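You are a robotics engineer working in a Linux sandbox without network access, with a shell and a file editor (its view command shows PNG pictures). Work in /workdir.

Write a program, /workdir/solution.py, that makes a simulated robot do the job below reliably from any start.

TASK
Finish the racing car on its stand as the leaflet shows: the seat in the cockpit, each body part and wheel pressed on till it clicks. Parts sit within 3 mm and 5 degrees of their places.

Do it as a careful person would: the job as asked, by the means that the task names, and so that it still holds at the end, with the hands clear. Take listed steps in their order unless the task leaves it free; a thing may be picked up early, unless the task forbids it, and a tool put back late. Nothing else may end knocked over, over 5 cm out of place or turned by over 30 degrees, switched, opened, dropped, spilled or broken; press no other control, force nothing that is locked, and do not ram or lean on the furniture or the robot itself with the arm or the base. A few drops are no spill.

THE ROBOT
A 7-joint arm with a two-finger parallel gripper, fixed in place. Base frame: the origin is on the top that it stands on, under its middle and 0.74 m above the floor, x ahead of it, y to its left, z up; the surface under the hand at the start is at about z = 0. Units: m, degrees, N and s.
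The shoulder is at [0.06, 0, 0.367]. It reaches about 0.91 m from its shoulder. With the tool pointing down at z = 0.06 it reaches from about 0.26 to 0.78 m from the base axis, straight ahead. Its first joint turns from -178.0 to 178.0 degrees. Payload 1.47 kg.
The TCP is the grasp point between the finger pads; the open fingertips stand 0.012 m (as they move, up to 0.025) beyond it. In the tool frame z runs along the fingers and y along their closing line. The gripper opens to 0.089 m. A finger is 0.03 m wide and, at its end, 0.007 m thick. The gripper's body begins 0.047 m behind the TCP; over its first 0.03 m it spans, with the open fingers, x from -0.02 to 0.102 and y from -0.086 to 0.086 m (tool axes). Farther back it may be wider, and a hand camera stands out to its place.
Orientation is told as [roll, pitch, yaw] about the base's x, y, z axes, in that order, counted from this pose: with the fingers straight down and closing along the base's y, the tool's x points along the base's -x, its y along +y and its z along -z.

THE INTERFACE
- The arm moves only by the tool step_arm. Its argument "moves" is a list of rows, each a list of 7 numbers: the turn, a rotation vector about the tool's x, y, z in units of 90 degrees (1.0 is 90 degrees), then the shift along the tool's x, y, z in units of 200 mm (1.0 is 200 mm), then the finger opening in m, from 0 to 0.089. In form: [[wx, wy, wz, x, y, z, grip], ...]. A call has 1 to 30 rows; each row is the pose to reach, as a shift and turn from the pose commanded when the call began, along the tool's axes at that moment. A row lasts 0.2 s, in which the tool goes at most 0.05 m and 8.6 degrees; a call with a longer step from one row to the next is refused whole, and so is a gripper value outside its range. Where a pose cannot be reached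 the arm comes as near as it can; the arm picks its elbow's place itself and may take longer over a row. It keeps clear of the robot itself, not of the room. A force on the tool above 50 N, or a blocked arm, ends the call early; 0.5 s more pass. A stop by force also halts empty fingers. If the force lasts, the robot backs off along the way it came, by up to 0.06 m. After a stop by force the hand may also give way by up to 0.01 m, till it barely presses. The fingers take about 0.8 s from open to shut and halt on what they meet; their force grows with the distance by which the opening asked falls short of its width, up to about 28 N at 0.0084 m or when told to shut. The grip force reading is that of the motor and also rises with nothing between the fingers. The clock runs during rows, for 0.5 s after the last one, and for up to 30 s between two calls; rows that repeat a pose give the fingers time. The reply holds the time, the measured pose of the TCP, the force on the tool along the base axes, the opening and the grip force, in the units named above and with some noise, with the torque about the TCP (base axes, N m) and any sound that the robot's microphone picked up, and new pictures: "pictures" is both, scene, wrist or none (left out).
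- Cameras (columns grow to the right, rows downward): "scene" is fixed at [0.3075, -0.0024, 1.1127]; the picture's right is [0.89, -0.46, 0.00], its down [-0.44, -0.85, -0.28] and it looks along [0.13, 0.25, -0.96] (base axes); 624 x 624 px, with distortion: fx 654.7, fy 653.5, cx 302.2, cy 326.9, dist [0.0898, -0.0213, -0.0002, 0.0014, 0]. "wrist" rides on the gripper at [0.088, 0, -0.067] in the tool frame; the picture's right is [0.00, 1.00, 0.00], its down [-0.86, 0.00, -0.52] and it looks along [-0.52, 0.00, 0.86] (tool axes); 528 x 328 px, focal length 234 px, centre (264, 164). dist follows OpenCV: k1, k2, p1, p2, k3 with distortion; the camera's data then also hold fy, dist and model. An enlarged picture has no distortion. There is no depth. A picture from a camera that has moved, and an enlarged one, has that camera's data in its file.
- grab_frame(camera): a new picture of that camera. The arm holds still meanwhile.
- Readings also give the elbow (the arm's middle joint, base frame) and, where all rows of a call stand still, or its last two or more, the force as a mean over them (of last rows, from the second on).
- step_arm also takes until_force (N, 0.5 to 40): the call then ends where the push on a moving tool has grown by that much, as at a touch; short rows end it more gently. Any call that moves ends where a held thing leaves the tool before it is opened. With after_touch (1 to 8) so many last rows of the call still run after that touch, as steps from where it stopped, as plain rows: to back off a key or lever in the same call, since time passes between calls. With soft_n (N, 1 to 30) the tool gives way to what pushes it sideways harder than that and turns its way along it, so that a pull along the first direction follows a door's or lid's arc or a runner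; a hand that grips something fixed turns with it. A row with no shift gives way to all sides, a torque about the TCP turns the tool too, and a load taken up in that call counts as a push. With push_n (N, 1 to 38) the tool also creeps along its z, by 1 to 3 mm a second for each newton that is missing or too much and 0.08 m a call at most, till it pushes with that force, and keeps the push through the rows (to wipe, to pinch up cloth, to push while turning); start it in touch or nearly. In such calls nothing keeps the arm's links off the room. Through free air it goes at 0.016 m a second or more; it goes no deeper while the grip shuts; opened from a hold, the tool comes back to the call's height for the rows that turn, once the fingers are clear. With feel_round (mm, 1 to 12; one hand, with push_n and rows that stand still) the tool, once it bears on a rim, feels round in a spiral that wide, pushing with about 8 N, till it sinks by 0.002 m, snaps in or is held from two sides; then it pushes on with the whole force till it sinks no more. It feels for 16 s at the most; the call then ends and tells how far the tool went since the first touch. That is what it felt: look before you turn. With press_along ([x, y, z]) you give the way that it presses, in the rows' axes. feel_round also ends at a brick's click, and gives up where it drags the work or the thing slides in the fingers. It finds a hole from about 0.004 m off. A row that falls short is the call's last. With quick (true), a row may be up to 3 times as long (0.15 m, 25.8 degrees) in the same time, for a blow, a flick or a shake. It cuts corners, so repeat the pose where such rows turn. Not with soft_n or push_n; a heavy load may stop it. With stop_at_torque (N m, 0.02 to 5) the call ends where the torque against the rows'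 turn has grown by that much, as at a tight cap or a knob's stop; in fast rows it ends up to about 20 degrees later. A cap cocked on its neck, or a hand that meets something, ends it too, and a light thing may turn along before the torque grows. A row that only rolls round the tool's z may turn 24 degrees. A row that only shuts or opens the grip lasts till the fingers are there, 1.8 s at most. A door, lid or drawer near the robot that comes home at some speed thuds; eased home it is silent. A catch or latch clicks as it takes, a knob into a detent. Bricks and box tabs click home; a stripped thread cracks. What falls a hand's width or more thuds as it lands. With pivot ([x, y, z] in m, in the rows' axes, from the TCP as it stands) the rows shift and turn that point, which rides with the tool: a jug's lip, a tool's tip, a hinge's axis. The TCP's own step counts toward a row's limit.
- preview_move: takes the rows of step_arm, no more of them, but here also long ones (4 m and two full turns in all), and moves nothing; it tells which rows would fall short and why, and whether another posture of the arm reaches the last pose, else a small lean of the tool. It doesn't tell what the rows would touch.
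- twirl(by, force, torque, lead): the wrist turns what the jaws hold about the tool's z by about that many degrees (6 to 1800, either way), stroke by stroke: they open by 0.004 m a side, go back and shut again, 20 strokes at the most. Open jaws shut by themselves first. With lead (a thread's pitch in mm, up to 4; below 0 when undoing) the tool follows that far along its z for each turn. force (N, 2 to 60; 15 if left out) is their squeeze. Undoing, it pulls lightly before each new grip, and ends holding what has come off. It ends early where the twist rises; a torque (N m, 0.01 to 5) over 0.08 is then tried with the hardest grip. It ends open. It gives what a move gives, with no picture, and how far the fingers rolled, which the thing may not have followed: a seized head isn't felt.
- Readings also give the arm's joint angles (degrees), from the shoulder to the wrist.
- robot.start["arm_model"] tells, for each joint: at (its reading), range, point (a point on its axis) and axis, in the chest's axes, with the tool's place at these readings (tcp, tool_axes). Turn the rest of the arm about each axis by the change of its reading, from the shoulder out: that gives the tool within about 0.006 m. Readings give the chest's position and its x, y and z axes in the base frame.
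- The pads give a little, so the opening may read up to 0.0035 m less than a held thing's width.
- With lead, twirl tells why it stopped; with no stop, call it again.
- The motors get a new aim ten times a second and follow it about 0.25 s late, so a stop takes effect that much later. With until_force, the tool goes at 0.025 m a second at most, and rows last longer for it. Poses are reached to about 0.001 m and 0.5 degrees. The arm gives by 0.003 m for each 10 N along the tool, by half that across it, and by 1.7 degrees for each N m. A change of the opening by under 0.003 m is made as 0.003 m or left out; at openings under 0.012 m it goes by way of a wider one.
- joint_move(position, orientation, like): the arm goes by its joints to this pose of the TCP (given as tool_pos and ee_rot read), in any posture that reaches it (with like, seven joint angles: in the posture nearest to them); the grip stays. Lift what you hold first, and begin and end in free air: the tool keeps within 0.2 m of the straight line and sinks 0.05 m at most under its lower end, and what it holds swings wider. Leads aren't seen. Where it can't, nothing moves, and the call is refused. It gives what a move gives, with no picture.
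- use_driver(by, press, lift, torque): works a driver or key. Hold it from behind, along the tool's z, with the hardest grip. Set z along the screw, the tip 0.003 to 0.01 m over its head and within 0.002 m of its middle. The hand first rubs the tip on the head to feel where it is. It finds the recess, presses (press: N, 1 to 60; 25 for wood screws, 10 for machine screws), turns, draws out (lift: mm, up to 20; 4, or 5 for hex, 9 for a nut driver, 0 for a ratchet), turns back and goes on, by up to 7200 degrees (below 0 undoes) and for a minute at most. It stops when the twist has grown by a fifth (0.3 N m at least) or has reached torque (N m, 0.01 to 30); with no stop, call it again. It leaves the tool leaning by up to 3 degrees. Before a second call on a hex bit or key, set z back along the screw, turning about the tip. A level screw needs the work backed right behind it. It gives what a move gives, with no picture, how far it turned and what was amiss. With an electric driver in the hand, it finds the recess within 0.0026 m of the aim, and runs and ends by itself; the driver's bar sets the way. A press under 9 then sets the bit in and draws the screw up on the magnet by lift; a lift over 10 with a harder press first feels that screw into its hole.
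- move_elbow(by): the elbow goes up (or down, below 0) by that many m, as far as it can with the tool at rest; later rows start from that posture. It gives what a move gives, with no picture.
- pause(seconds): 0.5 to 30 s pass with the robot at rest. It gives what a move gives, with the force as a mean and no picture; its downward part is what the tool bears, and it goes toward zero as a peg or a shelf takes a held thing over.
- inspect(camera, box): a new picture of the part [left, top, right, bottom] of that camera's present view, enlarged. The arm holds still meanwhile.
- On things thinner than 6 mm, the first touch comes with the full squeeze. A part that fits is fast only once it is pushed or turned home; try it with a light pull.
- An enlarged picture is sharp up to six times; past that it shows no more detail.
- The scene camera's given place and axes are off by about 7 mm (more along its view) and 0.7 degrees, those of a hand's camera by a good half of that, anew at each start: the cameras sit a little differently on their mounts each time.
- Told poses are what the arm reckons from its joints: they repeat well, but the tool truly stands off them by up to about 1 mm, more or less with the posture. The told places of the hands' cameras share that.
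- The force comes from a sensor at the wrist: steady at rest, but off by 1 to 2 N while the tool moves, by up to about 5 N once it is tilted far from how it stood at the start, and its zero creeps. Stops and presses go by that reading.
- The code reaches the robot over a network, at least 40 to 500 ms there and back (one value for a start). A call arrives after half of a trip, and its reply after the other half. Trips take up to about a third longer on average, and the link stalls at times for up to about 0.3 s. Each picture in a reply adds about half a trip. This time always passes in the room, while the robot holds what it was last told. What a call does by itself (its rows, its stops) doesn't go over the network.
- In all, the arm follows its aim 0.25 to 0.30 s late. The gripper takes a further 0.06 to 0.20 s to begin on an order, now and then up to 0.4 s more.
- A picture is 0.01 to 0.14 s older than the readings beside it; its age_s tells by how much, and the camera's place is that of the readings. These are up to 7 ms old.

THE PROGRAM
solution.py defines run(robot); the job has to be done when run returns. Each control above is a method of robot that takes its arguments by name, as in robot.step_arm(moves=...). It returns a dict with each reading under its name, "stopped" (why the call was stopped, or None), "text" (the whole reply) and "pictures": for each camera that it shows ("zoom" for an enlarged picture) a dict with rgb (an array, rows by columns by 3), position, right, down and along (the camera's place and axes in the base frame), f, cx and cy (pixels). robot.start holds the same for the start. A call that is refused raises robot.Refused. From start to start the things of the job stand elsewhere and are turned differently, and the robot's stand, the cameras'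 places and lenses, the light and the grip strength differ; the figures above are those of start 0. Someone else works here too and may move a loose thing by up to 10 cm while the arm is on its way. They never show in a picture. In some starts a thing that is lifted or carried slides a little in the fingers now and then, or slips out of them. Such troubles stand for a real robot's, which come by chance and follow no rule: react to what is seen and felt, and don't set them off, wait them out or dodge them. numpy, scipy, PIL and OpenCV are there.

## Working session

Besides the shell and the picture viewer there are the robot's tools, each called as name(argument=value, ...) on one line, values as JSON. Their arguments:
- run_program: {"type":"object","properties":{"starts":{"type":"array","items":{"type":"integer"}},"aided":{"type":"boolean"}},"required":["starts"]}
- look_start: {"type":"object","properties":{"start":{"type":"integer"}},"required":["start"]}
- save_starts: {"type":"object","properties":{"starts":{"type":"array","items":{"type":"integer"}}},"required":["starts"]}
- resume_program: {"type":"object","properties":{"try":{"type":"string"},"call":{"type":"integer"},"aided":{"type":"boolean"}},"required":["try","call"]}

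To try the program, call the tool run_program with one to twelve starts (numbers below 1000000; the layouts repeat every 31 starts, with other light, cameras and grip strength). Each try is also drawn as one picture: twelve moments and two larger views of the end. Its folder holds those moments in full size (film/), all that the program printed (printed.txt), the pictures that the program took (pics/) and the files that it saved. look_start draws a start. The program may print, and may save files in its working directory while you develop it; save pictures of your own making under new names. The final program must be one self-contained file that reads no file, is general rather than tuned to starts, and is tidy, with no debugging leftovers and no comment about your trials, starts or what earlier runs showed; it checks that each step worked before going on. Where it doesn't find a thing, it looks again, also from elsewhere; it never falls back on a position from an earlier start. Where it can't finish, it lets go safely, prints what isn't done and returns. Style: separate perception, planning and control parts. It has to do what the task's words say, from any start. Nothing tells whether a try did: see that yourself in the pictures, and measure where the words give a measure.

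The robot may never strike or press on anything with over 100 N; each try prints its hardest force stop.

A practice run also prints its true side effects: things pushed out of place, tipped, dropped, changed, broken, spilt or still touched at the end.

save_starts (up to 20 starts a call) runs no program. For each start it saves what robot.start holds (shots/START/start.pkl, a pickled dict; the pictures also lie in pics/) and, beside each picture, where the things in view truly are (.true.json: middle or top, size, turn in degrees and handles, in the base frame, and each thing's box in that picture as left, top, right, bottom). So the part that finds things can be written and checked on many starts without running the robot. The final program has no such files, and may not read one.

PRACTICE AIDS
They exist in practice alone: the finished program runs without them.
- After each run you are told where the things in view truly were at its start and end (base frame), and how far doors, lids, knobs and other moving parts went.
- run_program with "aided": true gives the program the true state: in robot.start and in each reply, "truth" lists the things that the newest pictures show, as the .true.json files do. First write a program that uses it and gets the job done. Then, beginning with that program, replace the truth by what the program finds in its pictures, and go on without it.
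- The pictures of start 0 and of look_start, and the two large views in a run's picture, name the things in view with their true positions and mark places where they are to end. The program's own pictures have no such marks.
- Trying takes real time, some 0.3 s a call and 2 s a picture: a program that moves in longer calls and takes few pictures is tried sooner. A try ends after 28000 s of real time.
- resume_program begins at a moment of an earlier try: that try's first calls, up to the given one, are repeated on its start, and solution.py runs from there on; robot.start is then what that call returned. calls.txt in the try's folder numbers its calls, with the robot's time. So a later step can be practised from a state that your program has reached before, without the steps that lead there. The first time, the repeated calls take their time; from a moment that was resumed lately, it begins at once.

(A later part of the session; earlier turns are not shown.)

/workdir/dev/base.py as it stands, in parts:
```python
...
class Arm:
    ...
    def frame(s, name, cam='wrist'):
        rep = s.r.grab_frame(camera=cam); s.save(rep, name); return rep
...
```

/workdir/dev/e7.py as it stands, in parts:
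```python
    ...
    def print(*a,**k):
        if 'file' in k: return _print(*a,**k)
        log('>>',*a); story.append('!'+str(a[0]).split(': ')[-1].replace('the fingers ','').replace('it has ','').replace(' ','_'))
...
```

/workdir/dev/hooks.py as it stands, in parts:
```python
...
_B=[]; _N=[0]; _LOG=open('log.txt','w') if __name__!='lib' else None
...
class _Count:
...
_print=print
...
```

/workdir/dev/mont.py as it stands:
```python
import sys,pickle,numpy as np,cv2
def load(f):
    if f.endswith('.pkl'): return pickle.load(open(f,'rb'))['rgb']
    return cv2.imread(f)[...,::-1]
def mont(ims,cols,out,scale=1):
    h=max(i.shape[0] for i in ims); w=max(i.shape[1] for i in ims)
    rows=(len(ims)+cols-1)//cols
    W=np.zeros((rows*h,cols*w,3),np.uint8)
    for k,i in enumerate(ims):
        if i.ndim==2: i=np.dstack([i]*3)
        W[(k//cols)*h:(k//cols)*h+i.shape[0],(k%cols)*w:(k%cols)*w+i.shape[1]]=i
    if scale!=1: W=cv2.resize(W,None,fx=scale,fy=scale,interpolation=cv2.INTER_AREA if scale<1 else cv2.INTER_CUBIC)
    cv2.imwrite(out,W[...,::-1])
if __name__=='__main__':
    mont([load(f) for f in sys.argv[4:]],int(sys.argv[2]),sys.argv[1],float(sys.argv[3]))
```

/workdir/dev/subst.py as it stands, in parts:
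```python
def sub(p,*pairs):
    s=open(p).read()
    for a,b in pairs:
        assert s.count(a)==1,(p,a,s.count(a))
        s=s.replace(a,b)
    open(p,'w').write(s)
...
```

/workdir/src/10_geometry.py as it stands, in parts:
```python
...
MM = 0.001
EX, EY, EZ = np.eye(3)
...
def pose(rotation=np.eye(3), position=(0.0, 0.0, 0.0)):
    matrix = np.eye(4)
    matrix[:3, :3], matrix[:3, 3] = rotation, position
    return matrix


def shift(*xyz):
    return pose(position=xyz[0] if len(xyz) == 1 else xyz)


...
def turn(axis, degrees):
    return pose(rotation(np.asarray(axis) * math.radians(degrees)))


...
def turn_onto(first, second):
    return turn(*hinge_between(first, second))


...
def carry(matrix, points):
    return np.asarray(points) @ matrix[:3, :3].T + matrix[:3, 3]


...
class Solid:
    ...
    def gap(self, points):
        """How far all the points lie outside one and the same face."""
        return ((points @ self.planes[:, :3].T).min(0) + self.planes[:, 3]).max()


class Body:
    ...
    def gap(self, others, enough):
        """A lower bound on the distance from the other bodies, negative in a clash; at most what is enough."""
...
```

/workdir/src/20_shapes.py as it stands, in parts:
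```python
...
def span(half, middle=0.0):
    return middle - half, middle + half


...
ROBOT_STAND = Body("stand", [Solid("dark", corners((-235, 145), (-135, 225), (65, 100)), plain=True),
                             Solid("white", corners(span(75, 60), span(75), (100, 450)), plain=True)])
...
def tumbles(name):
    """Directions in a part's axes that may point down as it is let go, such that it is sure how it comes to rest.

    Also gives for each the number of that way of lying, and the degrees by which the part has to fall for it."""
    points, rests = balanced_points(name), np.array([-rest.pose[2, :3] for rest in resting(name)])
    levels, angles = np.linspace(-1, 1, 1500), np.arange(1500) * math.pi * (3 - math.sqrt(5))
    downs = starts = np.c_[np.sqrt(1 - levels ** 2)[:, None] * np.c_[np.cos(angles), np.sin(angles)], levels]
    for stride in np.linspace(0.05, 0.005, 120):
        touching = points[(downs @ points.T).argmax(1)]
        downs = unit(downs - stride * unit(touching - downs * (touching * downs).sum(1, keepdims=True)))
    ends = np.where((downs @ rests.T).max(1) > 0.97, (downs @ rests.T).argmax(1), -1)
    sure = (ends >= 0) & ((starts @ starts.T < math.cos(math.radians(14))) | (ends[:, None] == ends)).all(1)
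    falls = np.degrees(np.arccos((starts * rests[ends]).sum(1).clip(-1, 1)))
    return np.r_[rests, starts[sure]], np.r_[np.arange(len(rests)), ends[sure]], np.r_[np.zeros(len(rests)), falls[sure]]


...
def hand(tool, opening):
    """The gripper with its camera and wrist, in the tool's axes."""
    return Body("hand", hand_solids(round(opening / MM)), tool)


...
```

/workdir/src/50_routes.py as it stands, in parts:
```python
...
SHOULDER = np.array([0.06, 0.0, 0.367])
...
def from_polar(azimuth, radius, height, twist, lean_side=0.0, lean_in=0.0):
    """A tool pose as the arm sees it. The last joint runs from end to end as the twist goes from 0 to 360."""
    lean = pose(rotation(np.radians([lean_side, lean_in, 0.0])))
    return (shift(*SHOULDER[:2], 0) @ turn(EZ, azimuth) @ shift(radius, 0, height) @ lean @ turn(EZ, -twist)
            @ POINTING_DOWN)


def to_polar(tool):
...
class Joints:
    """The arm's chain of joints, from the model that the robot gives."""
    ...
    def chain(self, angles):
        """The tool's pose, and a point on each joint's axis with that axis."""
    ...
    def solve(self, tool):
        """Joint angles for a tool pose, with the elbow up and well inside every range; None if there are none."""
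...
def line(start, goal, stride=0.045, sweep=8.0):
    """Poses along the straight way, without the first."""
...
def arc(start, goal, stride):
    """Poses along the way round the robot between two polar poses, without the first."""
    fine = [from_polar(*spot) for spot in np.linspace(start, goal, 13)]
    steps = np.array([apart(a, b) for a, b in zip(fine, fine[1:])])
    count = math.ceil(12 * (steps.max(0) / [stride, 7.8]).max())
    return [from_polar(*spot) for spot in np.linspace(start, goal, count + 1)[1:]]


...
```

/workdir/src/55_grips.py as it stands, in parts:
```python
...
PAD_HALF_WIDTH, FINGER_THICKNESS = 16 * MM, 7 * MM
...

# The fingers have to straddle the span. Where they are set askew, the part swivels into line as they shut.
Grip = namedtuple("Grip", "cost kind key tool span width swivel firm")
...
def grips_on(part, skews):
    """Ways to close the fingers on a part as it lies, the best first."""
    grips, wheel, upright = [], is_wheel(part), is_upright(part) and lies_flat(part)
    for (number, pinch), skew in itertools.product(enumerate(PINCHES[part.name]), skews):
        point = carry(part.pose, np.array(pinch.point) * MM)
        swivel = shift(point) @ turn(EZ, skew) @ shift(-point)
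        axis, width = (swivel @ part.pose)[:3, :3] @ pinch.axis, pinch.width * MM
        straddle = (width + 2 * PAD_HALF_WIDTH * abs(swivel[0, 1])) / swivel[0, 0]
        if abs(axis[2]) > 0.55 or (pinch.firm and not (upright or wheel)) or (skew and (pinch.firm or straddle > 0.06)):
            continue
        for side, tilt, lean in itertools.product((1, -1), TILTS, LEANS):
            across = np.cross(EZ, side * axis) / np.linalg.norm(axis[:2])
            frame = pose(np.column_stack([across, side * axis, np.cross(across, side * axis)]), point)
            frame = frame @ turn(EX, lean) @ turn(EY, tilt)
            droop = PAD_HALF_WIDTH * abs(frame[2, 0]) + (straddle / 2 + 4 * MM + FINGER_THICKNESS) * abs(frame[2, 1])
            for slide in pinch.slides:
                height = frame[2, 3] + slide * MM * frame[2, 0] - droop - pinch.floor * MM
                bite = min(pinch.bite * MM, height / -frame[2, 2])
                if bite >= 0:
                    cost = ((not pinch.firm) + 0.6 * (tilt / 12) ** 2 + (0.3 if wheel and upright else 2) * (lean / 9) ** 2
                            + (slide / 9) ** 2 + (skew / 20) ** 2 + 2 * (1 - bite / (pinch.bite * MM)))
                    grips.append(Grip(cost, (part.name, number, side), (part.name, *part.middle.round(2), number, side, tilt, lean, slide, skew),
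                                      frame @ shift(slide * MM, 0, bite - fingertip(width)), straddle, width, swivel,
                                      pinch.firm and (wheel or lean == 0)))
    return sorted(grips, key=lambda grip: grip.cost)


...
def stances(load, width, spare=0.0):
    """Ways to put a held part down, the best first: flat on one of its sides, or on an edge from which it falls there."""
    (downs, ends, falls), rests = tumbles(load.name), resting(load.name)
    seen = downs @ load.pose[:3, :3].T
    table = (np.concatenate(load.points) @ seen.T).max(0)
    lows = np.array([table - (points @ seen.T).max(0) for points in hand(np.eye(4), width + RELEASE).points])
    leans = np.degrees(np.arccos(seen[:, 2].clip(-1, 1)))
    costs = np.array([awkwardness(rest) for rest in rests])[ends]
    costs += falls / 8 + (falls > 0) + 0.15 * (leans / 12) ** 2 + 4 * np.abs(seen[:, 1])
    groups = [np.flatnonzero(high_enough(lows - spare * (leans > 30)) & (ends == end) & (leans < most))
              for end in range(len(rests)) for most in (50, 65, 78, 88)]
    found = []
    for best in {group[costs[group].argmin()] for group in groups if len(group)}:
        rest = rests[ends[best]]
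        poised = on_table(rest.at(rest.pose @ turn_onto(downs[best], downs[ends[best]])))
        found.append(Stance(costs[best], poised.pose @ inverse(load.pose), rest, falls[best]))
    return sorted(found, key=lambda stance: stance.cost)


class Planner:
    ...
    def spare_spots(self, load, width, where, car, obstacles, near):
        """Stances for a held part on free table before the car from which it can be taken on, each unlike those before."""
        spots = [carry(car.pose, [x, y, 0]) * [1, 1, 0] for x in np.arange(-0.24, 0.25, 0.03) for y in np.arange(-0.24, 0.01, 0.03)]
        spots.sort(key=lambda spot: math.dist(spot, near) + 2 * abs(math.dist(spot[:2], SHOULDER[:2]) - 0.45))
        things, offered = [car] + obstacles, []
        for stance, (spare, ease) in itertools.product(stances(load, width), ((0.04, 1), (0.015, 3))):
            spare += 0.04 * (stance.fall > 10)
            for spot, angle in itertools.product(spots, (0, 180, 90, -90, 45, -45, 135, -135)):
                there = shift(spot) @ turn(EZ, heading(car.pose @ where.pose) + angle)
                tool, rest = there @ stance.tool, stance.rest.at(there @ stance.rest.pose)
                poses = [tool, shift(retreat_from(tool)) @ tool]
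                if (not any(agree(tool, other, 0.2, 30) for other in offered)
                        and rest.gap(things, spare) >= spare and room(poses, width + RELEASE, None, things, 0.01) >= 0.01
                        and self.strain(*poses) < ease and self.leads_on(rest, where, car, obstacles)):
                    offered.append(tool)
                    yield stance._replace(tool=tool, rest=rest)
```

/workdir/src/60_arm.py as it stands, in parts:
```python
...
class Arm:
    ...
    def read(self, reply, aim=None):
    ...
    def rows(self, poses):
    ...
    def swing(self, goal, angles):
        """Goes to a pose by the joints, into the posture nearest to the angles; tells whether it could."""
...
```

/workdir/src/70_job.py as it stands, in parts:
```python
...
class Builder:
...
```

```bash
cd /workdir; cat dev/e7.py; cat dev/hooks.py; cat dev/build.sh; cat dev/e6.py
```

```text
# drop every part several times on free table, at a random slant, and see whether it is got back into a firm grip
import zlib
def rest_of(b):
    d=-b.pose[2,:3]; r=[-x.pose[2,:3]@d for x in resting(b.name)]
    return 0 if is_upright(b) else int(np.argmax(r))
def run(robot):
    _B.append(_Count(robot)); B=Builder(_B[0]); arm,eyes=B.arm,B.eyes
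    rng=np.random.default_rng(zlib.crc32(robot.start['pictures']['wrist']['rgb'].tobytes())+SEED)
    B.get_bearings(); B.search(); eyes.note_cradles(); story=[]
    global print
    P0=print
    def print(*a,**k):
        if 'file' in k: return _print(*a,**k)
        log('>>',*a); story.append('!'+str(a[0]).split(': ')[-1].replace('the fingers ','').replace('it has ','').replace(' ','_'))
    co=B.close_on
    def close_on(part,pick):
        story.append(f'{rest_of(part)}'+'p'*(not lies_flat(part)) if part.name==cur[0] else f'({part.name})'); log('  close_on',pick.grip.key[4:],pick.grip.width)
        try: co(part,pick)
        finally: log('   opening',arm.opening)
    B.close_on=close_on; cur=[None]
    def drop(where):
        load=B.held.load; wheel=is_wheel(load)
        for _ in range(200):
            spot=carry(eyes.car.pose,[rng.uniform(-XR,XR),rng.uniform(*YR),0])
            sl=SLANT if not wheel else 60
            g=from_polar(bearing(spot),math.dist(spot[:2],SHOULDER[:2]),0.2,rng.uniform(60,300),*rng.uniform(-sl,sl,2))
            g=shift(0,0,(rng.uniform(*HEIGHT) if not wheel else 0.012)-load.at(g@load.pose).low[2])@g
            b=load.at(g@load.pose); col=b.at(shift(0,0,-b.low[2])@b.pose)
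            near=col.gap([eyes.car],0.03)
            if (math.dist(spot[:2],SHOULDER[:2])>0.3 and B.planner.strain(g)<1 and over_table(g,B.held.width+0.03) and room([g],B.held.width+0.03,load,[eyes.car]+eyes.obstacles(),0.01)>=0.01
                and (near<0 if ONCAR else near>=0.03) and col.gap(eyes.obstacles(),0.03)>=0.03): break
        B.travel(g); arm.set_grip(B.held.width+0.03); log('  DROP',load.name,six(inverse(eyes.car.pose)@b.pose))
        eyes.may_be_tipped.add(load.name); B.held,B.last_spot=None,arm.tool[:3,3]
    mount=B.mount
    ss=B.planner.spare_spots
    def spare_spots(*a):
        for s in ss(*a):
            log(f'  stance to {rest_of(s.rest)} fall {s.fall:.0f} lean {np.degrees(np.arccos(-s.tool[2,2])):.0f} side {s.tool[2,1]:.2f} x {s.tool[2,0]:.2f}'); story.append(f'>{rest_of(s.rest)}/{s.fall:.0f}'); yield s
    B.planner.spare_spots=spare_spots
    lg=B.let_go
    def let_go(*r):
        import sys
        if not SNAP or sys._getframe(1).f_code.co_name!='lower' or arm.tool[2,2]<-0.87: return lg(*r)
        b=B.held.load.at(arm.tool@B.held.load.pose)
        def snap(t): log('   snap',_overlay(eyes.view_of(b),[b],[],t))
        snap('touch'); lg(); snap('open'); arm.go_by(r[0],0.04); snap('back')
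    B.let_go=let_go
    for where in STEPS[:4]:
        cur[0]=where.part; out=[]
        for k in range(K.get(where.part,0),-1,-1):
            B.mount=drop if k else mount; story.clear(); ok=B.finish(where); out.append(' '.join(story)+('' if ok else ' FAILED'))
            if not ok: break
        if len(out)>1 or not ok: _print(where.title,'|',' | '.join(out[1:] if ok else out))
        if not ok:
            B.stand_clear(); B.travel(B.lookout_pose(bearing(eyes.car.middle))); v=eyes.look(); _overlay(v,[],[],'failed')
            break
    B.stand_clear()
SEED,SLANT,HEIGHT,XR,YR,ONCAR=0,50,(0.04,0.09),0.25,(-0.25,0.05),False
SNAP=True
K={'seat':3,'right pod':3,'left pod':3,'cowl':4,'aerofoil':4,'nose':4,'spoiler':4,'front wheel':1,'rear wheel':1}


# ---- development hooks
np.set_printoptions(precision=2,suppress=True,linewidth=200)
_B=[]; _N=[0]; _LOG=open('log.txt','w') if __name__!='lib' else None
def log(*a):
    print(*a,file=_LOG,flush=True)
def six(T): return np.r_[T[:3,3]*1000,np.degrees(rotation_vector(T))].round(2)
def _overlay(view,bodies,others,tag):
    im=view.rgb.astype(np.uint8).copy()
    for b in bodies:
        o=Outline(view,b.solids,inverse(view.camera)@b.pose,[(c.solids,inverse(view.camera)@c.pose) for c in list(bodies)+list(others) if c is not b],6)
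        for p in o.pixels: cv2.circle(im,tuple(int(v*16) for v in p-0.5),12,(255,0,255),-1,8,4)
    _N[0]+=1; cv2.putText(im,f'{_N[0]} {tag}',(4,14),0,0.45,(0,0,255)); cv2.imwrite(f'o{_N[0]:03d}.jpg',im[...,::-1]); return _N[0]
import pickle
_DUMP=open('fits.pkl','wb')
def _plain(b): return (b.name,[(s.stuff,s.points.astype(np.float32),s.plain) for s in b.solids] if b.name not in SHAPES else None,b.pose)
def _dump(who,view,bodies,others,*rest):
    pickle.dump((who,_N[0]+1,cv2.imencode('.jpg',view.rgb.astype(np.uint8),[cv2.IMWRITE_JPEG_QUALITY,98,cv2.IMWRITE_JPEG_SAMPLING_FACTOR,cv2.IMWRITE_JPEG_SAMPLING_FACTOR_444])[1].tobytes(),view.f,view.centre,view.told,view.camera,[_plain(b) for b in bodies if b],[_plain(b) for b in others],rest),_DUMP); _DUMP.flush()
_fit=fit
def fit(body,views,others,spreads,reaches,frame=np.eye(4)):
    import sys
    b,s=_fit(body,views,others,spreads,reaches,frame); who=sys._getframe(1).f_code.co_name
    if who=='fit_load':
        who='load_in'
        if spreads is SLID: return b,s
    if who in('refine','load_in','part_on_car'): _dump(who,views[0],[body,b],others,spreads,reaches,frame)
    if who not in('recognise','find_chassis'):
        h=pose(frame[:3,:3],body.middle); n=_overlay(views[0],[b],others,f'{who} {body.name} {s:.2f}') if who!='car_seen_in' else 0
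        log(f'   fit#{n} {who} {body.name} sup {s:.2f} moved',six(inverse(h)@b.pose@inverse(body.pose)@h))
    return b,s
_rec=recognise
def recognise(view,spot,width,resting,known):
    b,sp=_rec(view,spot,width,resting,known); _dump('recognise',view,[b],known,spot,width,[_plain(r) for r in resting]); n=_overlay(view,[b] if b else [],known,f'recognise {b and b.name}')
    log(f'   rec#{n}',spot.round(3).tolist(),b and (b.name,b.pose[:3,3].round(4).tolist(),round(heading(b.pose),1),round(float(b.pose[2,2]),2),round(float(sp),2))); return b,sp
def _wrap(cls,name,after):
    f=getattr(cls,name)
    def g(self,*a,**k):
        try: r=f(self,*a,**k)
        except Trouble as t: log('  !',name,t); raise
        after(self,r,*a,**k); return r
    setattr(cls,name,g)
class _Count:
    def __init__(s,r): s._r=r; s.n=0; s.start=r.start; s.Refused=r.Refused; s.t=0
    def __getattr__(s,k):
        f=getattr(s._r,k)
        def g(**a):
            s.n+=1
            try: r=f(**a)
            except s.Refused as e: log('   refused',k,e); raise
            s.t=r.get('t',s.t); txt=s.txt=r['text']
            if k=='preview_move' and 'fall short' in txt: log('   preview',txt[:200])
            if r.get('stopped') or any(w in txt for w in('heard',)) or a.get('until_force',0)>8 or 'push_n' in a:
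                log(f'   call {s.n} {k}',{q:v for q,v in a.items() if q!='moves'},(r.get('stopped') or '').replace('the force on the tool changed by as much as was asked','FORCE').split('; the commanded')[0],'|',' / '.join(l for l in txt.split('\n') if not l.startswith(('joint','elbow','chest','ee_rot','t:','tool_pos','stopped','moment','finger'))))
            return r
        return g
_wrap(Lookout,'calibrate',lambda s,r,v: log('calibrate',r,six(s.mount),six(s.car.pose)))
_wrap(Planner,'pick',lambda s,r,part,*a,**k: k.get('direct') is not None or log('  pick',part.name,r and (r.grip.key[4:],round(r.opening,4),r.draw.round(3).tolist(),r.grip.firm)))
_wrap(Builder,'travel',lambda s,r,g: log(f'  travel -> {to_polar(g)} j {s.arm.joints.round().tolist()} call {_B[0].n}'))
_wrap(Builder,'finish',lambda s,r,w: log(f'== {w.title} {r} call {_B[0].n} t {_B[0].t}'))
_wrap(Lookout,'part_on_car',lambda s,r,w: log('  on car',r[1],r[0] and six(inverse(s.car.pose@w.pose)@r[0].pose)))
_wrap(Lookout,'refine',lambda s,r,p: log('  refine',p.name,r and six(r.pose)))
_wrap(Builder,'get_bearings',lambda s,r: log('leaflet centre',six(s.eyes.leaflet.pose@shift(0,0.0965,0))))
_wrap(Lookout,'load_in',lambda s,r,v,l: r is l or log('  slid',r and six(r.pose@inverse(l.pose)),r and _overlay(v,[r.at(s.tool_in(v)@r.pose)],s.known(v),'slid')))
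_wrap(Arm,'raise_elbow',lambda s,r: log('  elbow',s.joints.round().tolist(),six(inverse(s.aim)@s.tool),_B[0].txt.split('\n')[0][:100]))
_wrap(Arm,'push',lambda s,r,d,f,*a: log('  push',f,r,(s.tool[:3,3]*1000).round(1)))
_wrap(Arm,'feel',lambda s,r,d,f: log('  feel',f,(s.tool[:3,3]*1000).round(1)))
_wrap(Arm,'swing',lambda s,r,g,a: log('  swing',r,s.joints.round().tolist()))
_wrap(Builder,'set_down',lambda s,r: log('  set down'))
_wrap(Builder,'search',lambda s,r: log('  searched; missing',s.eyes.missing()))
_wrap(Lookout,'is_gone',lambda s,r,b,v: r and log('  forgot',b.name,_overlay(v,[b],[],'forgot')))
_fr=facing_right
def facing_right(wheel,view):
    r=_fr(wheel,view); eye = carry(inverse(wheel.pose), view.camera[:3, 3])
    hub = wheel.solids[-1].points * [np.sign(eye[0]), 1, 1]
    pixels = view.project(carry(wheel.pose, [hub * [1, k, k] for k in np.linspace(0.3, 0.9, 7)]))
    _, redness, blueness = np.moveaxis(view.sample(view.tints, pixels), -1, 0)
    log(f'   facing eye {eye[0]/np.linalg.norm(eye):.2f} gold {(redness - blueness > 0.2).mean():.2f} flipped',r is not wheel); return r

_wrap(Arm,'follow',lambda s,r,poses,**k: r or s.stopped or log('  ~ follow short',six(inverse(poses[-1])@s.tool),_B[0].txt.replace('\n',' / ')))
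_print=print
def print(*a,**k):
    if 'file' not in k: _print('>>',*a,file=_LOG,flush=True)
    if 'file' in k or ':' in str(a[0]): _print(*a,**k)
_run=run
def run(robot):
    _B.append(_Count(robot)); _run(_B[0])
#!/bin/bash
cd /workdir; cat src/*.py "$@" > solution.py; python3 -m py_compile solution.py && rm -rf __pycache__

# fault injection: a flipped wrist once, and one drop of each part at a random point of its carry
import zlib
def run(robot):
    _B.append(_Count(robot)); B=Builder(_B[0]); arm,eyes=B.arm,B.eyes
    rng=np.random.default_rng(zlib.crc32(robot.start['pictures']['wrist']['rgb'].tobytes())+SEED)
    B.get_bearings(); B.search(); eyes.note_cradles()
    if FLIP:
        g=from_polar(arm.polar()[0],0.4,0.35,150); B.travel(g); j=B.planner.joints.solve(g); arm.swing(g,np.r_[j[:4],j[4]-170,-j[5],j[6]+170]); _print('flipped',arm.joints)
    fol=arm.follow; state={'armed':False}
    def follow(poses,**k):
        import sys
        if state['armed'] and B.held and sys._getframe(1).f_code.co_name=='travel' and len(poses)>2:
            state['armed']=False; n=int(rng.integers(max(1,int(len(poses)*LATE)),len(poses)+1))
            fol(poses[:n-1]); g=arm.grip; arm.squeezing=False; arm.grip=g+0.03; arm.step(poses[n-1:n+1])
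            log('  DROP',B.held.load.name,six(inverse(eyes.car.pose)@arm.tool@B.held.load.pose)); arm.grip=g; arm.step([arm.aim]*2)
            raise Trouble('INJECTED')
        return fol(poses,**k)
    arm.follow=follow
    for where in STEPS:
        state['armed']=rng.random()<RATE
        if not B.finish(where):
            _print('FAILED',where.title); B.stand_clear()
            B.travel(B.lookout_pose(bearing(eyes.car.middle))); v=eyes.view_of(eyes.car); _overlay(v,[],[],'failed')
            break
    B.stand_clear()
SEED,FLIP,RATE,LATE=0,True,1.0,0.0
```

```bash
cd /workdir; cp -r src dev/src_v5a; python3 - <<'E'
exec(open('dev/subst.py').read())
sub('src/55_grips.py',
("""        swivel = shift(point) @ turn(EZ, skew) @ shift(-point)
        axis, width = (swivel @ part.pose)[:3, :3] @ pinch.axis, pinch.width * MM
        straddle = (width + 2 * PAD_HALF_WIDTH * abs(swivel[0, 1])) / swivel[0, 0]
""","""        axis, width = (turn(EZ, skew) @ part.pose)[:3, :3] @ pinch.axis, pinch.width * MM
        straddle = (width + 2 * PAD_HALF_WIDTH * abs(math.sin(math.radians(skew)))) / math.cos(math.radians(skew))
"""),
("""            droop = PAD""","""            swivel = shift(point) @ turn_onto(side * part.pose[:3, :3] @ pinch.axis, frame[:3, 1]) @ shift(-point)
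            droop = PAD"""),
("# The fingers have to straddle the span. Where they are set askew, the part swivels into line as they shut.",
 "# The fingers have to straddle the span. Where they lean or are set askew, the part swivels into line as they shut."),
("""    (downs, ends, falls), rests""","""    (downs, ends, falls, margins), rests"""),
("""    costs += falls / 8 + (falls > 0) + 0.15 * (leans / 12) ** 2 + 4 * np.abs(seen[:, 1])
""","""    costs += falls / 8 + (falls > 0) * (1 + 12 * np.exp((10 - margins) / 7)) + 0.15 * (leans / 12) ** 2 + 4 * np.abs(seen[:, 1])
"""),
("""        spots = [carry(car.pose, [x, y, 0]) * [1, 1, 0] for x in np.arange(-0.24, 0.25, 0.03) for y in np.arange(-0.24, 0.01, 0.03)]
""","""        grid = itertools.product(np.arange(-0.3, 0.31, 0.03), np.arange(-0.3, 0.07, 0.03), [0])
        spots = [spot for spot in carry(car.pose, list(grid)) * [1, 1, 0] if math.dist(spot[:2], SHOULDER[:2]) > 0.3]
"""))
sub('src/20_shapes.py',
("""    Also gives for each the number of that way of lying, and the degrees by which the part has to fall for it.\"\"\"""",
 """    Also gives for each the number of that way of lying, the degrees by which the part has to fall for it, and those
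    by which it may be off without falling another way.\"\"\""""),
("""    sure = (ends >= 0) & ((starts @ starts.T < math.cos(math.radians(14))) | (ends[:, None] == ends)).all(1)
    falls = np.degrees(np.arccos((starts * rests[ends]).sum(1).clip(-1, 1)))
    return np.r_[rests, starts[sure]], np.r_[np.arange(len(rests)), ends[sure]], np.r_[np.zeros(len(rests)), falls[sure]]
""","""    starts, ends = np.r_[rests, starts], np.r_[np.arange(len(rests)), ends]
    falls = np.degrees(np.arccos((starts * rests[ends]).sum(1).clip(-1, 1))).round(1)
    margins = np.degrees(np.arccos(np.where(ends[:, None] == ends, -1, starts @ starts.T).max(1)))
    sure = (ends >= 0) & ((margins > 14) | (falls == 0))
    return starts[sure], ends[sure], falls[sure], margins[sure]
"""))
E
cat dev/t_tipped.py; cat dev/t_plan.py; cat dev/seg.sh; ls dev
```

```text
from t_plan import *
st=pickle.load(open('../shots/0/start.pkl','rb')); P=Planner(st); car,leaf,loose=scene(0); seen=set()
for w in STEPS:
    if w.part not in seen and w.part!='left pod':
        seen.add(w.part); t0=time.time(); tumbles(w.part); print(w.part,np.bincount(tumbles(w.part)[1]),f'{time.time()-t0:.1f}s')
        for i,r in enumerate(resting(w.part)):
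            if i==0: continue
            for yaw in (100,):
                t0=time.time(); b=r.at(car.pose@shift(0.16,-0.1,0)@turn(EZ,yaw)@r.pose); obs=[leaf,ROBOT_STAND]
                k=P.pick(b,w,car,obs); msg='NONE'
                if k:
                    ld=in_hand(b.at(k.grip.swivel@b.pose),k.grip.tool); msg=str(k.grip.key[4:])
                    if k.grip.firm and P.mounting_cost(ld,k.grip.width,w,car,obs)<DETOUR: msg+=' direct'
                    else:
                        s=next(P.spare_spots(ld,k.grip.width,w,car,obs,b.middle),None)
                        msg+=' NOSPOT' if s is None else f' -> tipped {tipped(s.rest):.0f} fall {s.fall:.0f} polar {to_polar(s.tool).round(2)}'
                print('  ',i,(-r.pose[2,:3]).round(1),yaw,msg,f'{time.time()-t0:.1f}s')
    car=Body('chassis',car.solids+[Solid(x.stuff,carry(w.pose,x.points)/MM,x.plain) for x in SHAPES[w.part]],car.pose)
from lib import *
from layouts import things
def scene(s):
    T=things(s); ty=[t for t in T if 'tyre' in t['name']]; c=np.mean([t['centre'][:2] for t in ty],0); ref=shift(*c,0)@turn(EZ,ty[0]['yaw'])@shift(0,-0.06,0)
    loose=[]; leaf=Body('leaflet',LEAFLET,ref@shift(0,0.16,0))
    for t in T:
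        P=shift(*t['centre'][:2],0.0225 if 'tyre' in t['name'] else 0)@turn(EZ,t['yaw'])
        if 'tyre' in t['name'] and (inverse(ref)@P)[0,3]<0: P=P@turn(EZ,180)
        if t['name'] in NAMES: loose.append(Body(NAMES[t['name']],SHAPES[NAMES[t['name']]],P))
        if t['name']=='car leaflet': leaf=Body('leaflet',LEAFLET,P@shift(0,-0.0965,0))
    return Body('chassis',CHASSIS,ref),leaf,loose
if __name__=='__main__':
  for s in map(int,sys.argv[1:]) if len(sys.argv)>1 else range(31):
    st=pickle.load(open(f'../shots/{s}/start.pkl','rb')); P=Planner(st); car,leaf,loose=scene(s); out=[]; cradles=[Body('cradle',CRADLE,shift(*b.middle[:2],0)@turn(EZ,heading(b.pose))) for b in loose if is_wheel(b)]; t0=time.time()
    for w in STEPS:
        c=[b for b in loose if b.name==w.part and (not is_wheel(b) or ((inverse(car.pose)@b.pose)[0,3]>0)==(w.pose[0,3]>0))]
        if c:
            b=c[0]; loose.remove(b); obs=loose+[leaf,ROBOT_STAND]+cradles; k=P.pick(b,w,car,obs)
            if k is None: o=P.first_to_take(b,w,car,obs); o=None if o is b else o; out.append(f'{w.title}: '+(f'BLOCKER {o.name} {P.pick(o,[q for q in STEPS if q.part==o.name][0],car,[q for q in obs if q is not o]+[b]) is not None}' if o else 'NONE'))
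            else:
                note=''
                if k.grip.key[4]!=0 or k.grip.key[6:]!=(0,0,0,0): note+=str(k.grip.key[4:]).replace(' ','')
                if k.draw.any(): note+=f' draw{np.linalg.norm(k.draw)*1000:.0f}'
                b=b.at(k.grip.swivel@b.pose)
                if P.onward_cost(b,k.grip,w,car,obs)>=DETOUR: note+=' stage' if next(P.spare_spots(in_hand(b,k.grip.tool),k.grip.width,w,car,obs,b.middle),None) is not None else ' NOSPOT'
                if note: out.append(f'{w.title.split()[-1] if "wheel" not in w.title else w.title}:{note}')
        car=Body('chassis',car.solids+[Solid(x.stuff,carry(w.pose,x.points)/MM,x.plain) for x in SHAPES[w.part]],car.pose)
    print(s,'; '.join(out),f'[{time.time()-t0:.1f}s]',flush=True)
#!/bin/bash
# seg.sh run 'part' n [lines]: the log after the n-th drop of a part
f=/workdir/runs/$1/log.txt; l=$(grep -n "DROP $2" $f | sed -n "$3p" | cut -d: -f1)
tail -n +$l $f | grep -v -E "^  (elbow|refine|push)|facing|searched; missing \[\]" | sed -e 's/np.float64//; s/\[0.0, 0.0, 0.0\], //; s/  */ /g; s/\.0,/,/g' | uniq | head -${4:-40} | cut -c1-170
base.py
build.sh
cal0.py
cal17.npy
cal25.npy
chassis.pkl
cowl.pkl
e1.py
e2.py
e3.py
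e4.py
e5.py
e6.py
e7.py
e_common.py
exp_head.py
exp_survey.py
fit_chassis.py
fit_more.py
fit_parts.py
fits.py
foil.pkl
hooks.py
layouts.py
lib.py
m2.py
mont.py
nose.pkl
overlay_scene.py
pod.pkl
rtyre.pkl
seat.pkl
seg.sh
spoiler.pkl
src_v1
src_v2
src_v3
src_v4
src_v5a
subst.py
sum.sh
t1.py
t2.py
t_chassis.py
t_false.py
t_mc.py
t_parts.py
t_plan.py
t_route.py
t_seat.py
t_tint.py
t_tipped.py
t_why.py
t_why2.py
t_why3.py
t_why4.py
t_zone.py
tints.py
ytyre.pkl
```

```bash
cd /workdir; grep -n -i -B6 -A10 "blocked" runs/038_start2/log.txt | sed -e 's/np.float64//; s/  */ /g' | cut -c1-260 | head -60; cd dev; ./build.sh; python3 t_tipped.py 2>&1 | sed -e 's/np.float64//; s/  */ /g'
```

```text
279- close_on (3, 1, -12, 0, 0, 0) 0.0317
280- fit#181 refine seat sup 1.00 moved [ 0.11 -0.42 -0.05 -0.01 -0.27 -0.04]
281- refine seat [ 264.1 73.36 9.68 -108.99 31.62 109.27]
282- fit#182 load_in seat sup 1.00 moved [ 0.1 -0.01 0.03 -0.01 0.01 -0.41]
283- opening 0.032
284- stance to 1 fall 0 lean 12 side 0.01 x -0.21
285: call 190 step_arm {} stopped in row 2: the arm was blocked (arm near the robot's body) | force: [0.0, 0.3, -0.1] / gripper_width: 0.032 / stops so far: 1
286- ! travel the arm was stopped on its way
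287- ! set_down the arm was stopped on its way
288->> seat: the arm was stopped on its way
289- stance to 1 fall 0 lean 12 side 0.01 x -0.21
290: call 194 step_arm {} stopped in row 2: the arm was blocked (arm near the robot's body) | force: [0.0, 0.1, 0.0] / gripper_width: 0.032 / stops so far: 2
291- ! travel the arm was stopped on its way
292- ! set_down the arm was stopped on its way
293->> seat: the arm was stopped on its way
294- stance to 1 fall 0 lean 12 side 0.01 x -0.21
295- elbow [-139.0, -30.0, 161.0, 133.0, 26.0, 33.0, -0.0] [0. 0. 0. 0. 0. 0.] t: 305.6
296- travel -> [ 20.36 0.39 0.04 200.63 3.77 11.31] j [-139.0, -30.0, 161.0, 133.0, 26.0, 33.0, -0.0] call 199
297- call 200 step_arm {'until_force': 3.5} stopped in row 11: FORCE | force: [-0.2, -0.2, 0.9] / gripper_width: 0.032 / stops so far: 2
298- push 3.5 True [427.3 136.2 35.2]
299- set down
300- elbow [-141.0, 28.0, 164.0, 137.0, -13.0, 44.0, 9.0] [0. 0. 0. 0. 0. 0.] t: 315.8
--
651- fit#348 load_in right pod sup 0.60 moved [-2.06 -0.38 0.02 -0.05 0.01 1.08]
652- opening 0.023
653- stance to 0 fall 32 lean 57 side -0.78 x -0.31
654- preview would fall short: row 5 (row 5: the arm would meet the robot's body; short by 0.01 m and 7.0 degrees; another posture of the arm reaches the last pose)
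655- elbow [-108.0, -6.0, 141.0, 174.0, -39.0, 10.0, 71.0] [0. 0. 0. 0. 0. 0.] t: 798.0
656- preview would fall short: row 5 (row 5: the arm would meet the robot's body; short by 0.01 m and 7.0 degrees; another posture of the arm reaches the last pose)
657: call 511 step_arm {} stopped in row 2: the arm was blocked (arm near the robot's body) | force: [-0.4, 0.5, -0.3] / gripper_width: 0.023 / stops so far: 3
658- preview would fall short: row 5 (row 5: the arm would meet the robot's body; short by 0.01 m and 7.0 degrees; another posture of the arm reaches the last pose)
659- ! travel the arm can't go that way
660- stance to 0 fall 32 lean 57 side -0.78 x -0.31
661: call 514 step_arm {} stopped in row 1: the arm was blocked (arm near the robot's body) | force: [-0.1, 0.5, -0.2] / gripper_width: 0.023 / stops so far: 4
662- ! travel the arm was stopped on its way
663- ! set_down the arm was stopped on its way
664->> right side pod: the arm was stopped on its way
665- stance to 0 fall 32 lean 57 side -0.78 x -0.31
666- preview would fall short: row 5 (row 5: the arm would meet the robot's body; short by 0.01 m and 7.0 degrees; another posture of the arm reaches the last pose)
667- elbow [-106.0, -4.0, 139.0, 175.0, -40.0, 11.0, 71.0] [0. 0. 0. 0. 0. 0.] t: 804.9
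668- preview would fall short: row 5 (row 5: the arm would meet the robot's body; short by 0.01 m and 7.0 degrees; another posture of the arm reaches the last pose)
669: call 520 step_arm {} stopped in row 1: the arm was blocked (arm near the robot's body) | force: [-0.3, 0.8, 0.0] / gripper_width: 0.023 / stops so far: 5
670- preview would fall short: row 5 (row 5: the arm would meet the robot's body; short by 0.01 m and 7.0 degrees; another posture of the arm reaches the last pose)
671- ! travel the arm can't go that way
672- stance to 0 fall 32 lean 57 side -0.78 x -0.31
673: call 523 step_arm {} stopped in row 1: the arm was blocked (arm near the robot's body) | force: [-0.2, 0.8, -0.2] / gripper_width: 0.023 / stops so far: 6
674- ! travel the arm was stopped on its way
675- ! set_down the arm was stopped on its way
676->> right side pod: the arm was stopped on its way
677- stance to 0 fall 32 lean 57 side -0.78 x -0.31
678- preview would fall short: row 5 (row 5: the arm would meet the robot's body; short by 0.01 m and 7.0 degrees; another posture of the arm reaches the last pose)
679- elbow [-106.0, -4.0, 139.0, 175.0, -39.0, 11.0, 71.0] [0. 0. 0. 0. 0. 0.] t: 811.7
680- preview would fall short: row 5 (row 5: the arm would meet the robot's body; short by 0.01 m and 7.0 degrees; another posture of the arm reaches the last pose)
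681: call 529 step_arm {} stopped in row 1: the arm was blocked (arm near the robot's body) | force: [-0.1, 0.8, -0.1] / gripper_width: 0.0227 / stops so far: 7
682- preview would fall short: row 5 (row 5: the arm would meet the robot's body; short by 0.01 m and 7.0 degrees; another posture of the arm reaches the last pose)
683- ! travel the arm can't go that way
684- stance to 0 fall 32 lean 57 side -0.78 x -0.31
685: call 532 step_arm {} stopped in row 1: the arm was blocked (arm near the robot's body) | force: [0.0, 0.6, 0.0] / gripper_width: 0.0227 / stops so far: 8
686- ! travel the arm was stopped on its way
687- ! set_down the arm was stopped on its way
seat [105 189 189 154 156] 0.1s
 1 [ 1. -0. -0.] 100 (3, -1, -12, 0, 14, 0) -> tipped 0 fall 16 polar [ 15.96 0.48 0.03 280.46 -60.64 20.47] 1.5s
 2 [-1. -0. -0.] 100 (3, 1, -12, 0, 14, 0) -> tipped 0 fall 15 polar [ 15.03 0.51 0.03 281.7 -61.23 18.33] 1.8s
 3 [-0. 1. -0.] 100 (2, 1, -12, 9, 9, 0) -> tipped 0 fall 15 polar [ 19.1 0.49 0.03 284.7 -59.44 23.14] 1.6s
 4 [-0. -0.7 0.7] 100 (2, -1, -36, 0, 0, 0) -> tipped 0 fall 34 polar [24.98 0.52 0.03 70.75 59.12 21.75] 2.2s
right pod [230 182 226 191 22] 0.2s
 1 [-1. 0. 0.] 100 (1, 1, -12, 0, 9, 0) -> tipped 0 fall 21 polar [ 14.63 0.54 0.03 106.58 57.96 -14.02] 2.1s
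 2 [-0. 0.1 1. ] 100 (1, -1, -24, 0, 0, 0) -> tipped 93 fall 5 polar [25.04 0.52 0.03 70.22 55.53 21.19] 5.7s
 3 [1. 0. 0.] 100 (1, -1, -12, 0, 9, 0) -> tipped 0 fall 22 polar [ 17.14 0.54 0.03 286.3 -55.91 17.73] 2.3s
 4 [-0. -1. -0.] 100 (4, -1, -12, 0, 0, 0) -> tipped 0 fall 18 polar [ 15.63 0.54 0.03 285.57 -57.94 16.25] 2.6s
cowl [222 246 246 115 1 1] 0.2s
 1 [1. 0. 0.] 100 (5, -1, -12, 0, 0, 0) -> tipped 0 fall 25 polar [ 10.37 0.5 0.05 166.82 68.48 -0.16] 4.1s
 2 [-1. 0. 0.] 100 (4, 1, -12, 0, 0, 0) -> tipped 0 fall 25 polar [ 12.91 0.47 0.06 354.21 65.85 26.67] 3.7s
 3 [-0. 0.3 0.9] 100 (1, 1, -12, 9, 0, 0) -> tipped 0 fall 62 polar [ 11.93 0.5 0.09 277.77 -84.96 15.72] 2.9s
 4 [0.5 0.3 0.8] 100 (1, 1, -24, -9, 0, 0) -> tipped 0 fall 48 polar [ 9.84 0.53 0.08 277.81 -85.27 13.92] 2.6s
 5 [-0.5 0.3 0.8] 100 (1, 1, -24, 9, 0, 0) -> tipped 0 fall 48 polar [ 9.84 0.53 0.08 277.81 -85.27 13.92] 2.5s
aerofoil [257 299 70] 0.1s
 1 [-0. -0.1 1. ] 100 (2, 1, -36, 0, -9, 0) -> tipped 0 fall 59 polar [ 12.38 0.5 0.08 278.84 -83.71 16.63] 1.9s
 2 [-0. 1. -0.] 100 (4, 1, 12, 0, 0, 0) -> tipped 0 fall 28 polar [ 7.42 0.47 0.04 342.2 66.7 1.31] 1.9s
nose [235 274 97 100] 0.2s
 1 [-0. -0.1 1. ] 100 (2, -1, -12, 0, 0, 0) -> tipped 93 fall 38 polar [ 4.17 0.49 0.06 128.45 82. 16.52] 4.3s
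 2 [ 1. -0.1 0.1] 100 (8, -1, -12, 0, 0, 0) -> tipped 0 fall 27 polar [ 0.5 0.47 0.04 163.28 64.41 6.51] 3.2s
 3 [-1. -0.1 0.1] 100 (5, 1, 0, 0, 0, 0) -> tipped 0 fall 28 polar [ 6.78 0.44 0.04 169.08 -67.57 8.32] 3.1s
spoiler [122 281 294 75 33 33] 0.1s
 1 [-0. 1. -0.2] 100 (1, 1, -12, 9, 0, 0) -> tipped 0 fall 0 polar [ 14.07 0.54 0.04 284.07 -63.99 16.04] 2.6s
 2 [-0. -1. -0.1] 100 (1, -1, -24, 0, 0, 0) -> tipped 0 fall 0 polar [ 16.94 0.54 0.04 286.94 -60.2 18.34] 3.2s
 3 [-0. -0.1 1. ] 100 (2, -1, -12, 0, 0, 0) -> tipped 87 fall 24 polar [ 16.77 0.54 0.03 286.48 -50.03 15.29] 6.9s
 4 [ 1. -0. -0.] 100 (4, -1, -24, 0, 0, 0) -> tipped 0 fall 0 polar [ 13.58 0.53 0.04 283.58 -64.15 15.5 ] 2.9s
 5 [-1. -0. -0.] 100 (3, 1, -24, 0, 0, 0) -> tipped 0 fall 0 polar [ 13.57 0.54 0.04 283.57 -64.16 15.48] 3.0s
front wheel [ 2 331 327] 0.2s
 1 [ 1. -0. -0.] 100 (6, -1, -24, 0, 9, 0) -> tipped 0 fall 0 polar [ 14.45 0.54 0.04 284.45 -63.91 16.47] 5.7s
 2 [-1. -0. -0.] 100 (0, 1, 48, 0, 3, 0) direct 6.4s
rear wheel [ 2 261 263] 0.1s
 1 [ 1. -0. -0.] 100 (8, -1, -24, 0, 9, 0) -> tipped 0 fall 0 polar [ 14.14 0.54 0.03 284.14 -64. 16.13] 6.2s
 2 [-1. -0. -0.] 100 (0, 1, 48, 0, 3, 0) direct 7.8s
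```

```bash
cd /workdir; cat > dev/e8.py <<'E'

# where does the arm meet its own body?
def run(robot):
    _B.append(_Count(robot)); B=Builder(_B[0]); arm=B.arm; J=B.planner.joints
    _print(J.limits.tolist())
    g=from_polar(20,0.4,0.3,180); arm.swing(g,J.solve(g)); rng=np.random.default_rng(1); out=[]
    for k in range(260):
        s=np.array([20,rng.uniform(0.14,0.34),rng.uniform(0.02,0.2),rng.uniform(30,330),*rng.uniform(-35,35,2)])
        t=from_polar(*s); a=J.solve(t)
        if a is None or hand(t,0.05).gap([ROBOT_STAND],0.01)<0.004: continue
        mid=from_polar(20,0.4,s[2],*s[3:])
        txt=robot.preview_move(moves=arm.rows(arc(to_polar(g),to_polar(mid),0.1)[::-1][::2][::-1]+line(mid,t,0.03)))['text']
        out.append((s,a,'fall short' in txt,txt[:200]))
    pickle.dump(out,open('near.pkl','wb'))
E
dev/build.sh dev/hooks.py dev/e8.py
```

```text
(no output)
```

run_program(starts=[2], aided=true)

```text
start 2: the program ran to its end; ended at 34 s after 156 calls; force stops 0; side effects: none; picture: runs/039_start2/film.png
truly, at the start (base frame, m): racing seat middle [0.19, 0.248, 0.018], turned -37.0 degrees; front aerofoil middle [0.468, 0.084, 0.008], turned -136.0 degrees; nose cone middle [0.5, 0.296, 0.009], turned -62.0 degrees; left side pod middle [0.015, 0.461, 0.012], turned 134.0 degrees; right side pod middle [0.347, 0.178, 0.012], turned -66.0 degrees; engine cowl middle [0.462, 0.2, 0.018], turned 85.0 degrees; tail spoiler middle [0.69, 0.33, 0.021], turned 78.0 degrees; yellow-ringed slick tyre middle [0.156, 0.375, 0.024], turned 0.0 degrees; red-ringed slick tyre middle [0.08, 0.375, 0.024], turned 0.0 degrees; yellow-ringed slick tyre middle [0.484, 0.375, 0.024], turned 0.0 degrees; red-ringed slick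 tyre middle [0.56, 0.375, 0.024], turned 0.0 degrees; car leaflet middle [0.325, 0.563, 0.133], turned 0.0 degrees
truly, at the end (base frame, m): racing seat middle [0.19, 0.248, 0.018], turned -37.0 degrees; front aerofoil middle [0.468, 0.084, 0.008], turned -136.0 degrees; nose cone middle [0.5, 0.296, 0.009], turned -62.0 degrees; left side pod middle [0.015, 0.461, 0.012], turned 134.0 degrees; right side pod middle [0.347, 0.178, 0.012], turned -66.0 degrees; engine cowl middle [0.462, 0.2, 0.018], turned 85.0 degrees; tail spoiler middle [0.69, 0.33, 0.021], turned 78.0 degrees; yellow-ringed slick tyre middle [0.156, 0.375, 0.024], turned 0.0 degrees; red-ringed slick tyre middle [0.08, 0.375, 0.024], turned 0.0 degrees; yellow-ringed slick tyre middle [0.484, 0.375, 0.024], turned 0.0 degrees; red-ringed slick tyre middle [0.56, 0.375, 0.024], turned 0.0 degrees
[[-175.0, 175.0], [-116.0, 118.0], [-175.0, 175.0], [-3.0, 181.0], [-175.0, 175.0], [-95.0, 178.0], [-175.0, 175.0]]
```

```bash
cd /workdir/dev; python3 - <<'E'
from lib import *
out=pickle.load(open('../runs/039_start2/near.pkl','rb')); st=pickle.load(open('../shots/2/start.pkl','rb')); J=Joints(st)
rows=[]
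for s,a,bad,txt in out:
    t,pts,ax=J.chain(a); rows.append((math.dist(pts[4][:2],SHOULDER[:2]),math.dist(pts[5][:2],SHOULDER[:2]),a[3],bad,s,txt))
rows.sort(key=lambda r:r[0]); print(len(rows),sum(r[3] for r in rows))
for i,r in enumerate(rows):
    if r[3] or i<25: print(f'{r[0]:.3f} {r[1]:.3f} j4 {r[2]:.0f}',r[3],r[4].round(2),r[5][28:110] if r[3] else '')
E
```

```text
155 0
0.109 0.109 j4 171 False [ 20.     0.26   0.03 158.84  12.96 -24.06] 
0.111 0.111 j4 178 False [ 20.     0.28   0.08 288.65  -6.51 -24.63] 
0.127 0.127 j4 176 False [ 20.     0.3    0.07 260.63   1.79 -24.57] 
0.130 0.130 j4 178 False [ 20.     0.2    0.19 227.08  -9.45   1.18] 
0.133 0.133 j4 166 False [ 20.     0.32   0.03 188.58  -2.85 -30.64] 
0.138 0.138 j4 178 False [ 20.     0.15   0.17 101.08  21.08   9.97] 
0.148 0.148 j4 178 False [ 20.     0.28   0.16  87.48  21.17 -21.61] 
0.153 0.153 j4 176 False [ 20.     0.25   0.1  305.24  24.91 -19.53] 
0.155 0.155 j4 171 False [ 20.     0.19   0.03 261.06  31.52 -19.16] 
0.157 0.157 j4 173 False [ 20.     0.22   0.2  217.58  13.55   1.51] 
0.157 0.157 j4 171 False [ 20.     0.26   0.03 216.5   17.66 -25.07] 
0.157 0.157 j4 175 False [ 20.     0.24   0.19  73.25  31.41 -13.17] 
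0.159 0.159 j4 175 False [ 20.     0.27   0.18 136.37  -5.83  -9.15] 
0.159 0.159 j4 176 False [ 20.     0.22   0.14  91.17 -10.27   3.03] 
0.162 0.162 j4 172 False [ 20.     0.23   0.04 150.93 -20.76 -16.64] 
0.162 0.162 j4 173 False [ 20.     0.25   0.19 241.43   3.17  -2.54] 
0.164 0.164 j4 175 False [ 20.     0.29   0.16 278.39 -14.73 -18.32] 
0.165 0.165 j4 175 False [ 20.     0.15   0.13 218.56  34.96   7.07] 
0.167 0.167 j4 174 False [ 20.     0.23   0.14 100.35  15.08  -0.63] 
0.167 0.167 j4 174 False [ 20.     0.3    0.14 283.51  30.71 -33.42] 
0.168 0.168 j4 173 False [ 20.     0.17   0.17 211.76 -19.95  13.72] 
0.169 0.169 j4 172 False [ 20.     0.25   0.18 250.01  -6.45  -1.06] 
0.170 0.170 j4 172 False [20.    0.23  0.18 71.41 -5.3   2.44] 
0.170 0.170 j4 173 False [ 20.     0.26   0.17 247.94  -9.45  -3.61] 
0.173 0.173 j4 173 False [ 20.     0.16   0.08 136.88  17.45  16.07] 
```

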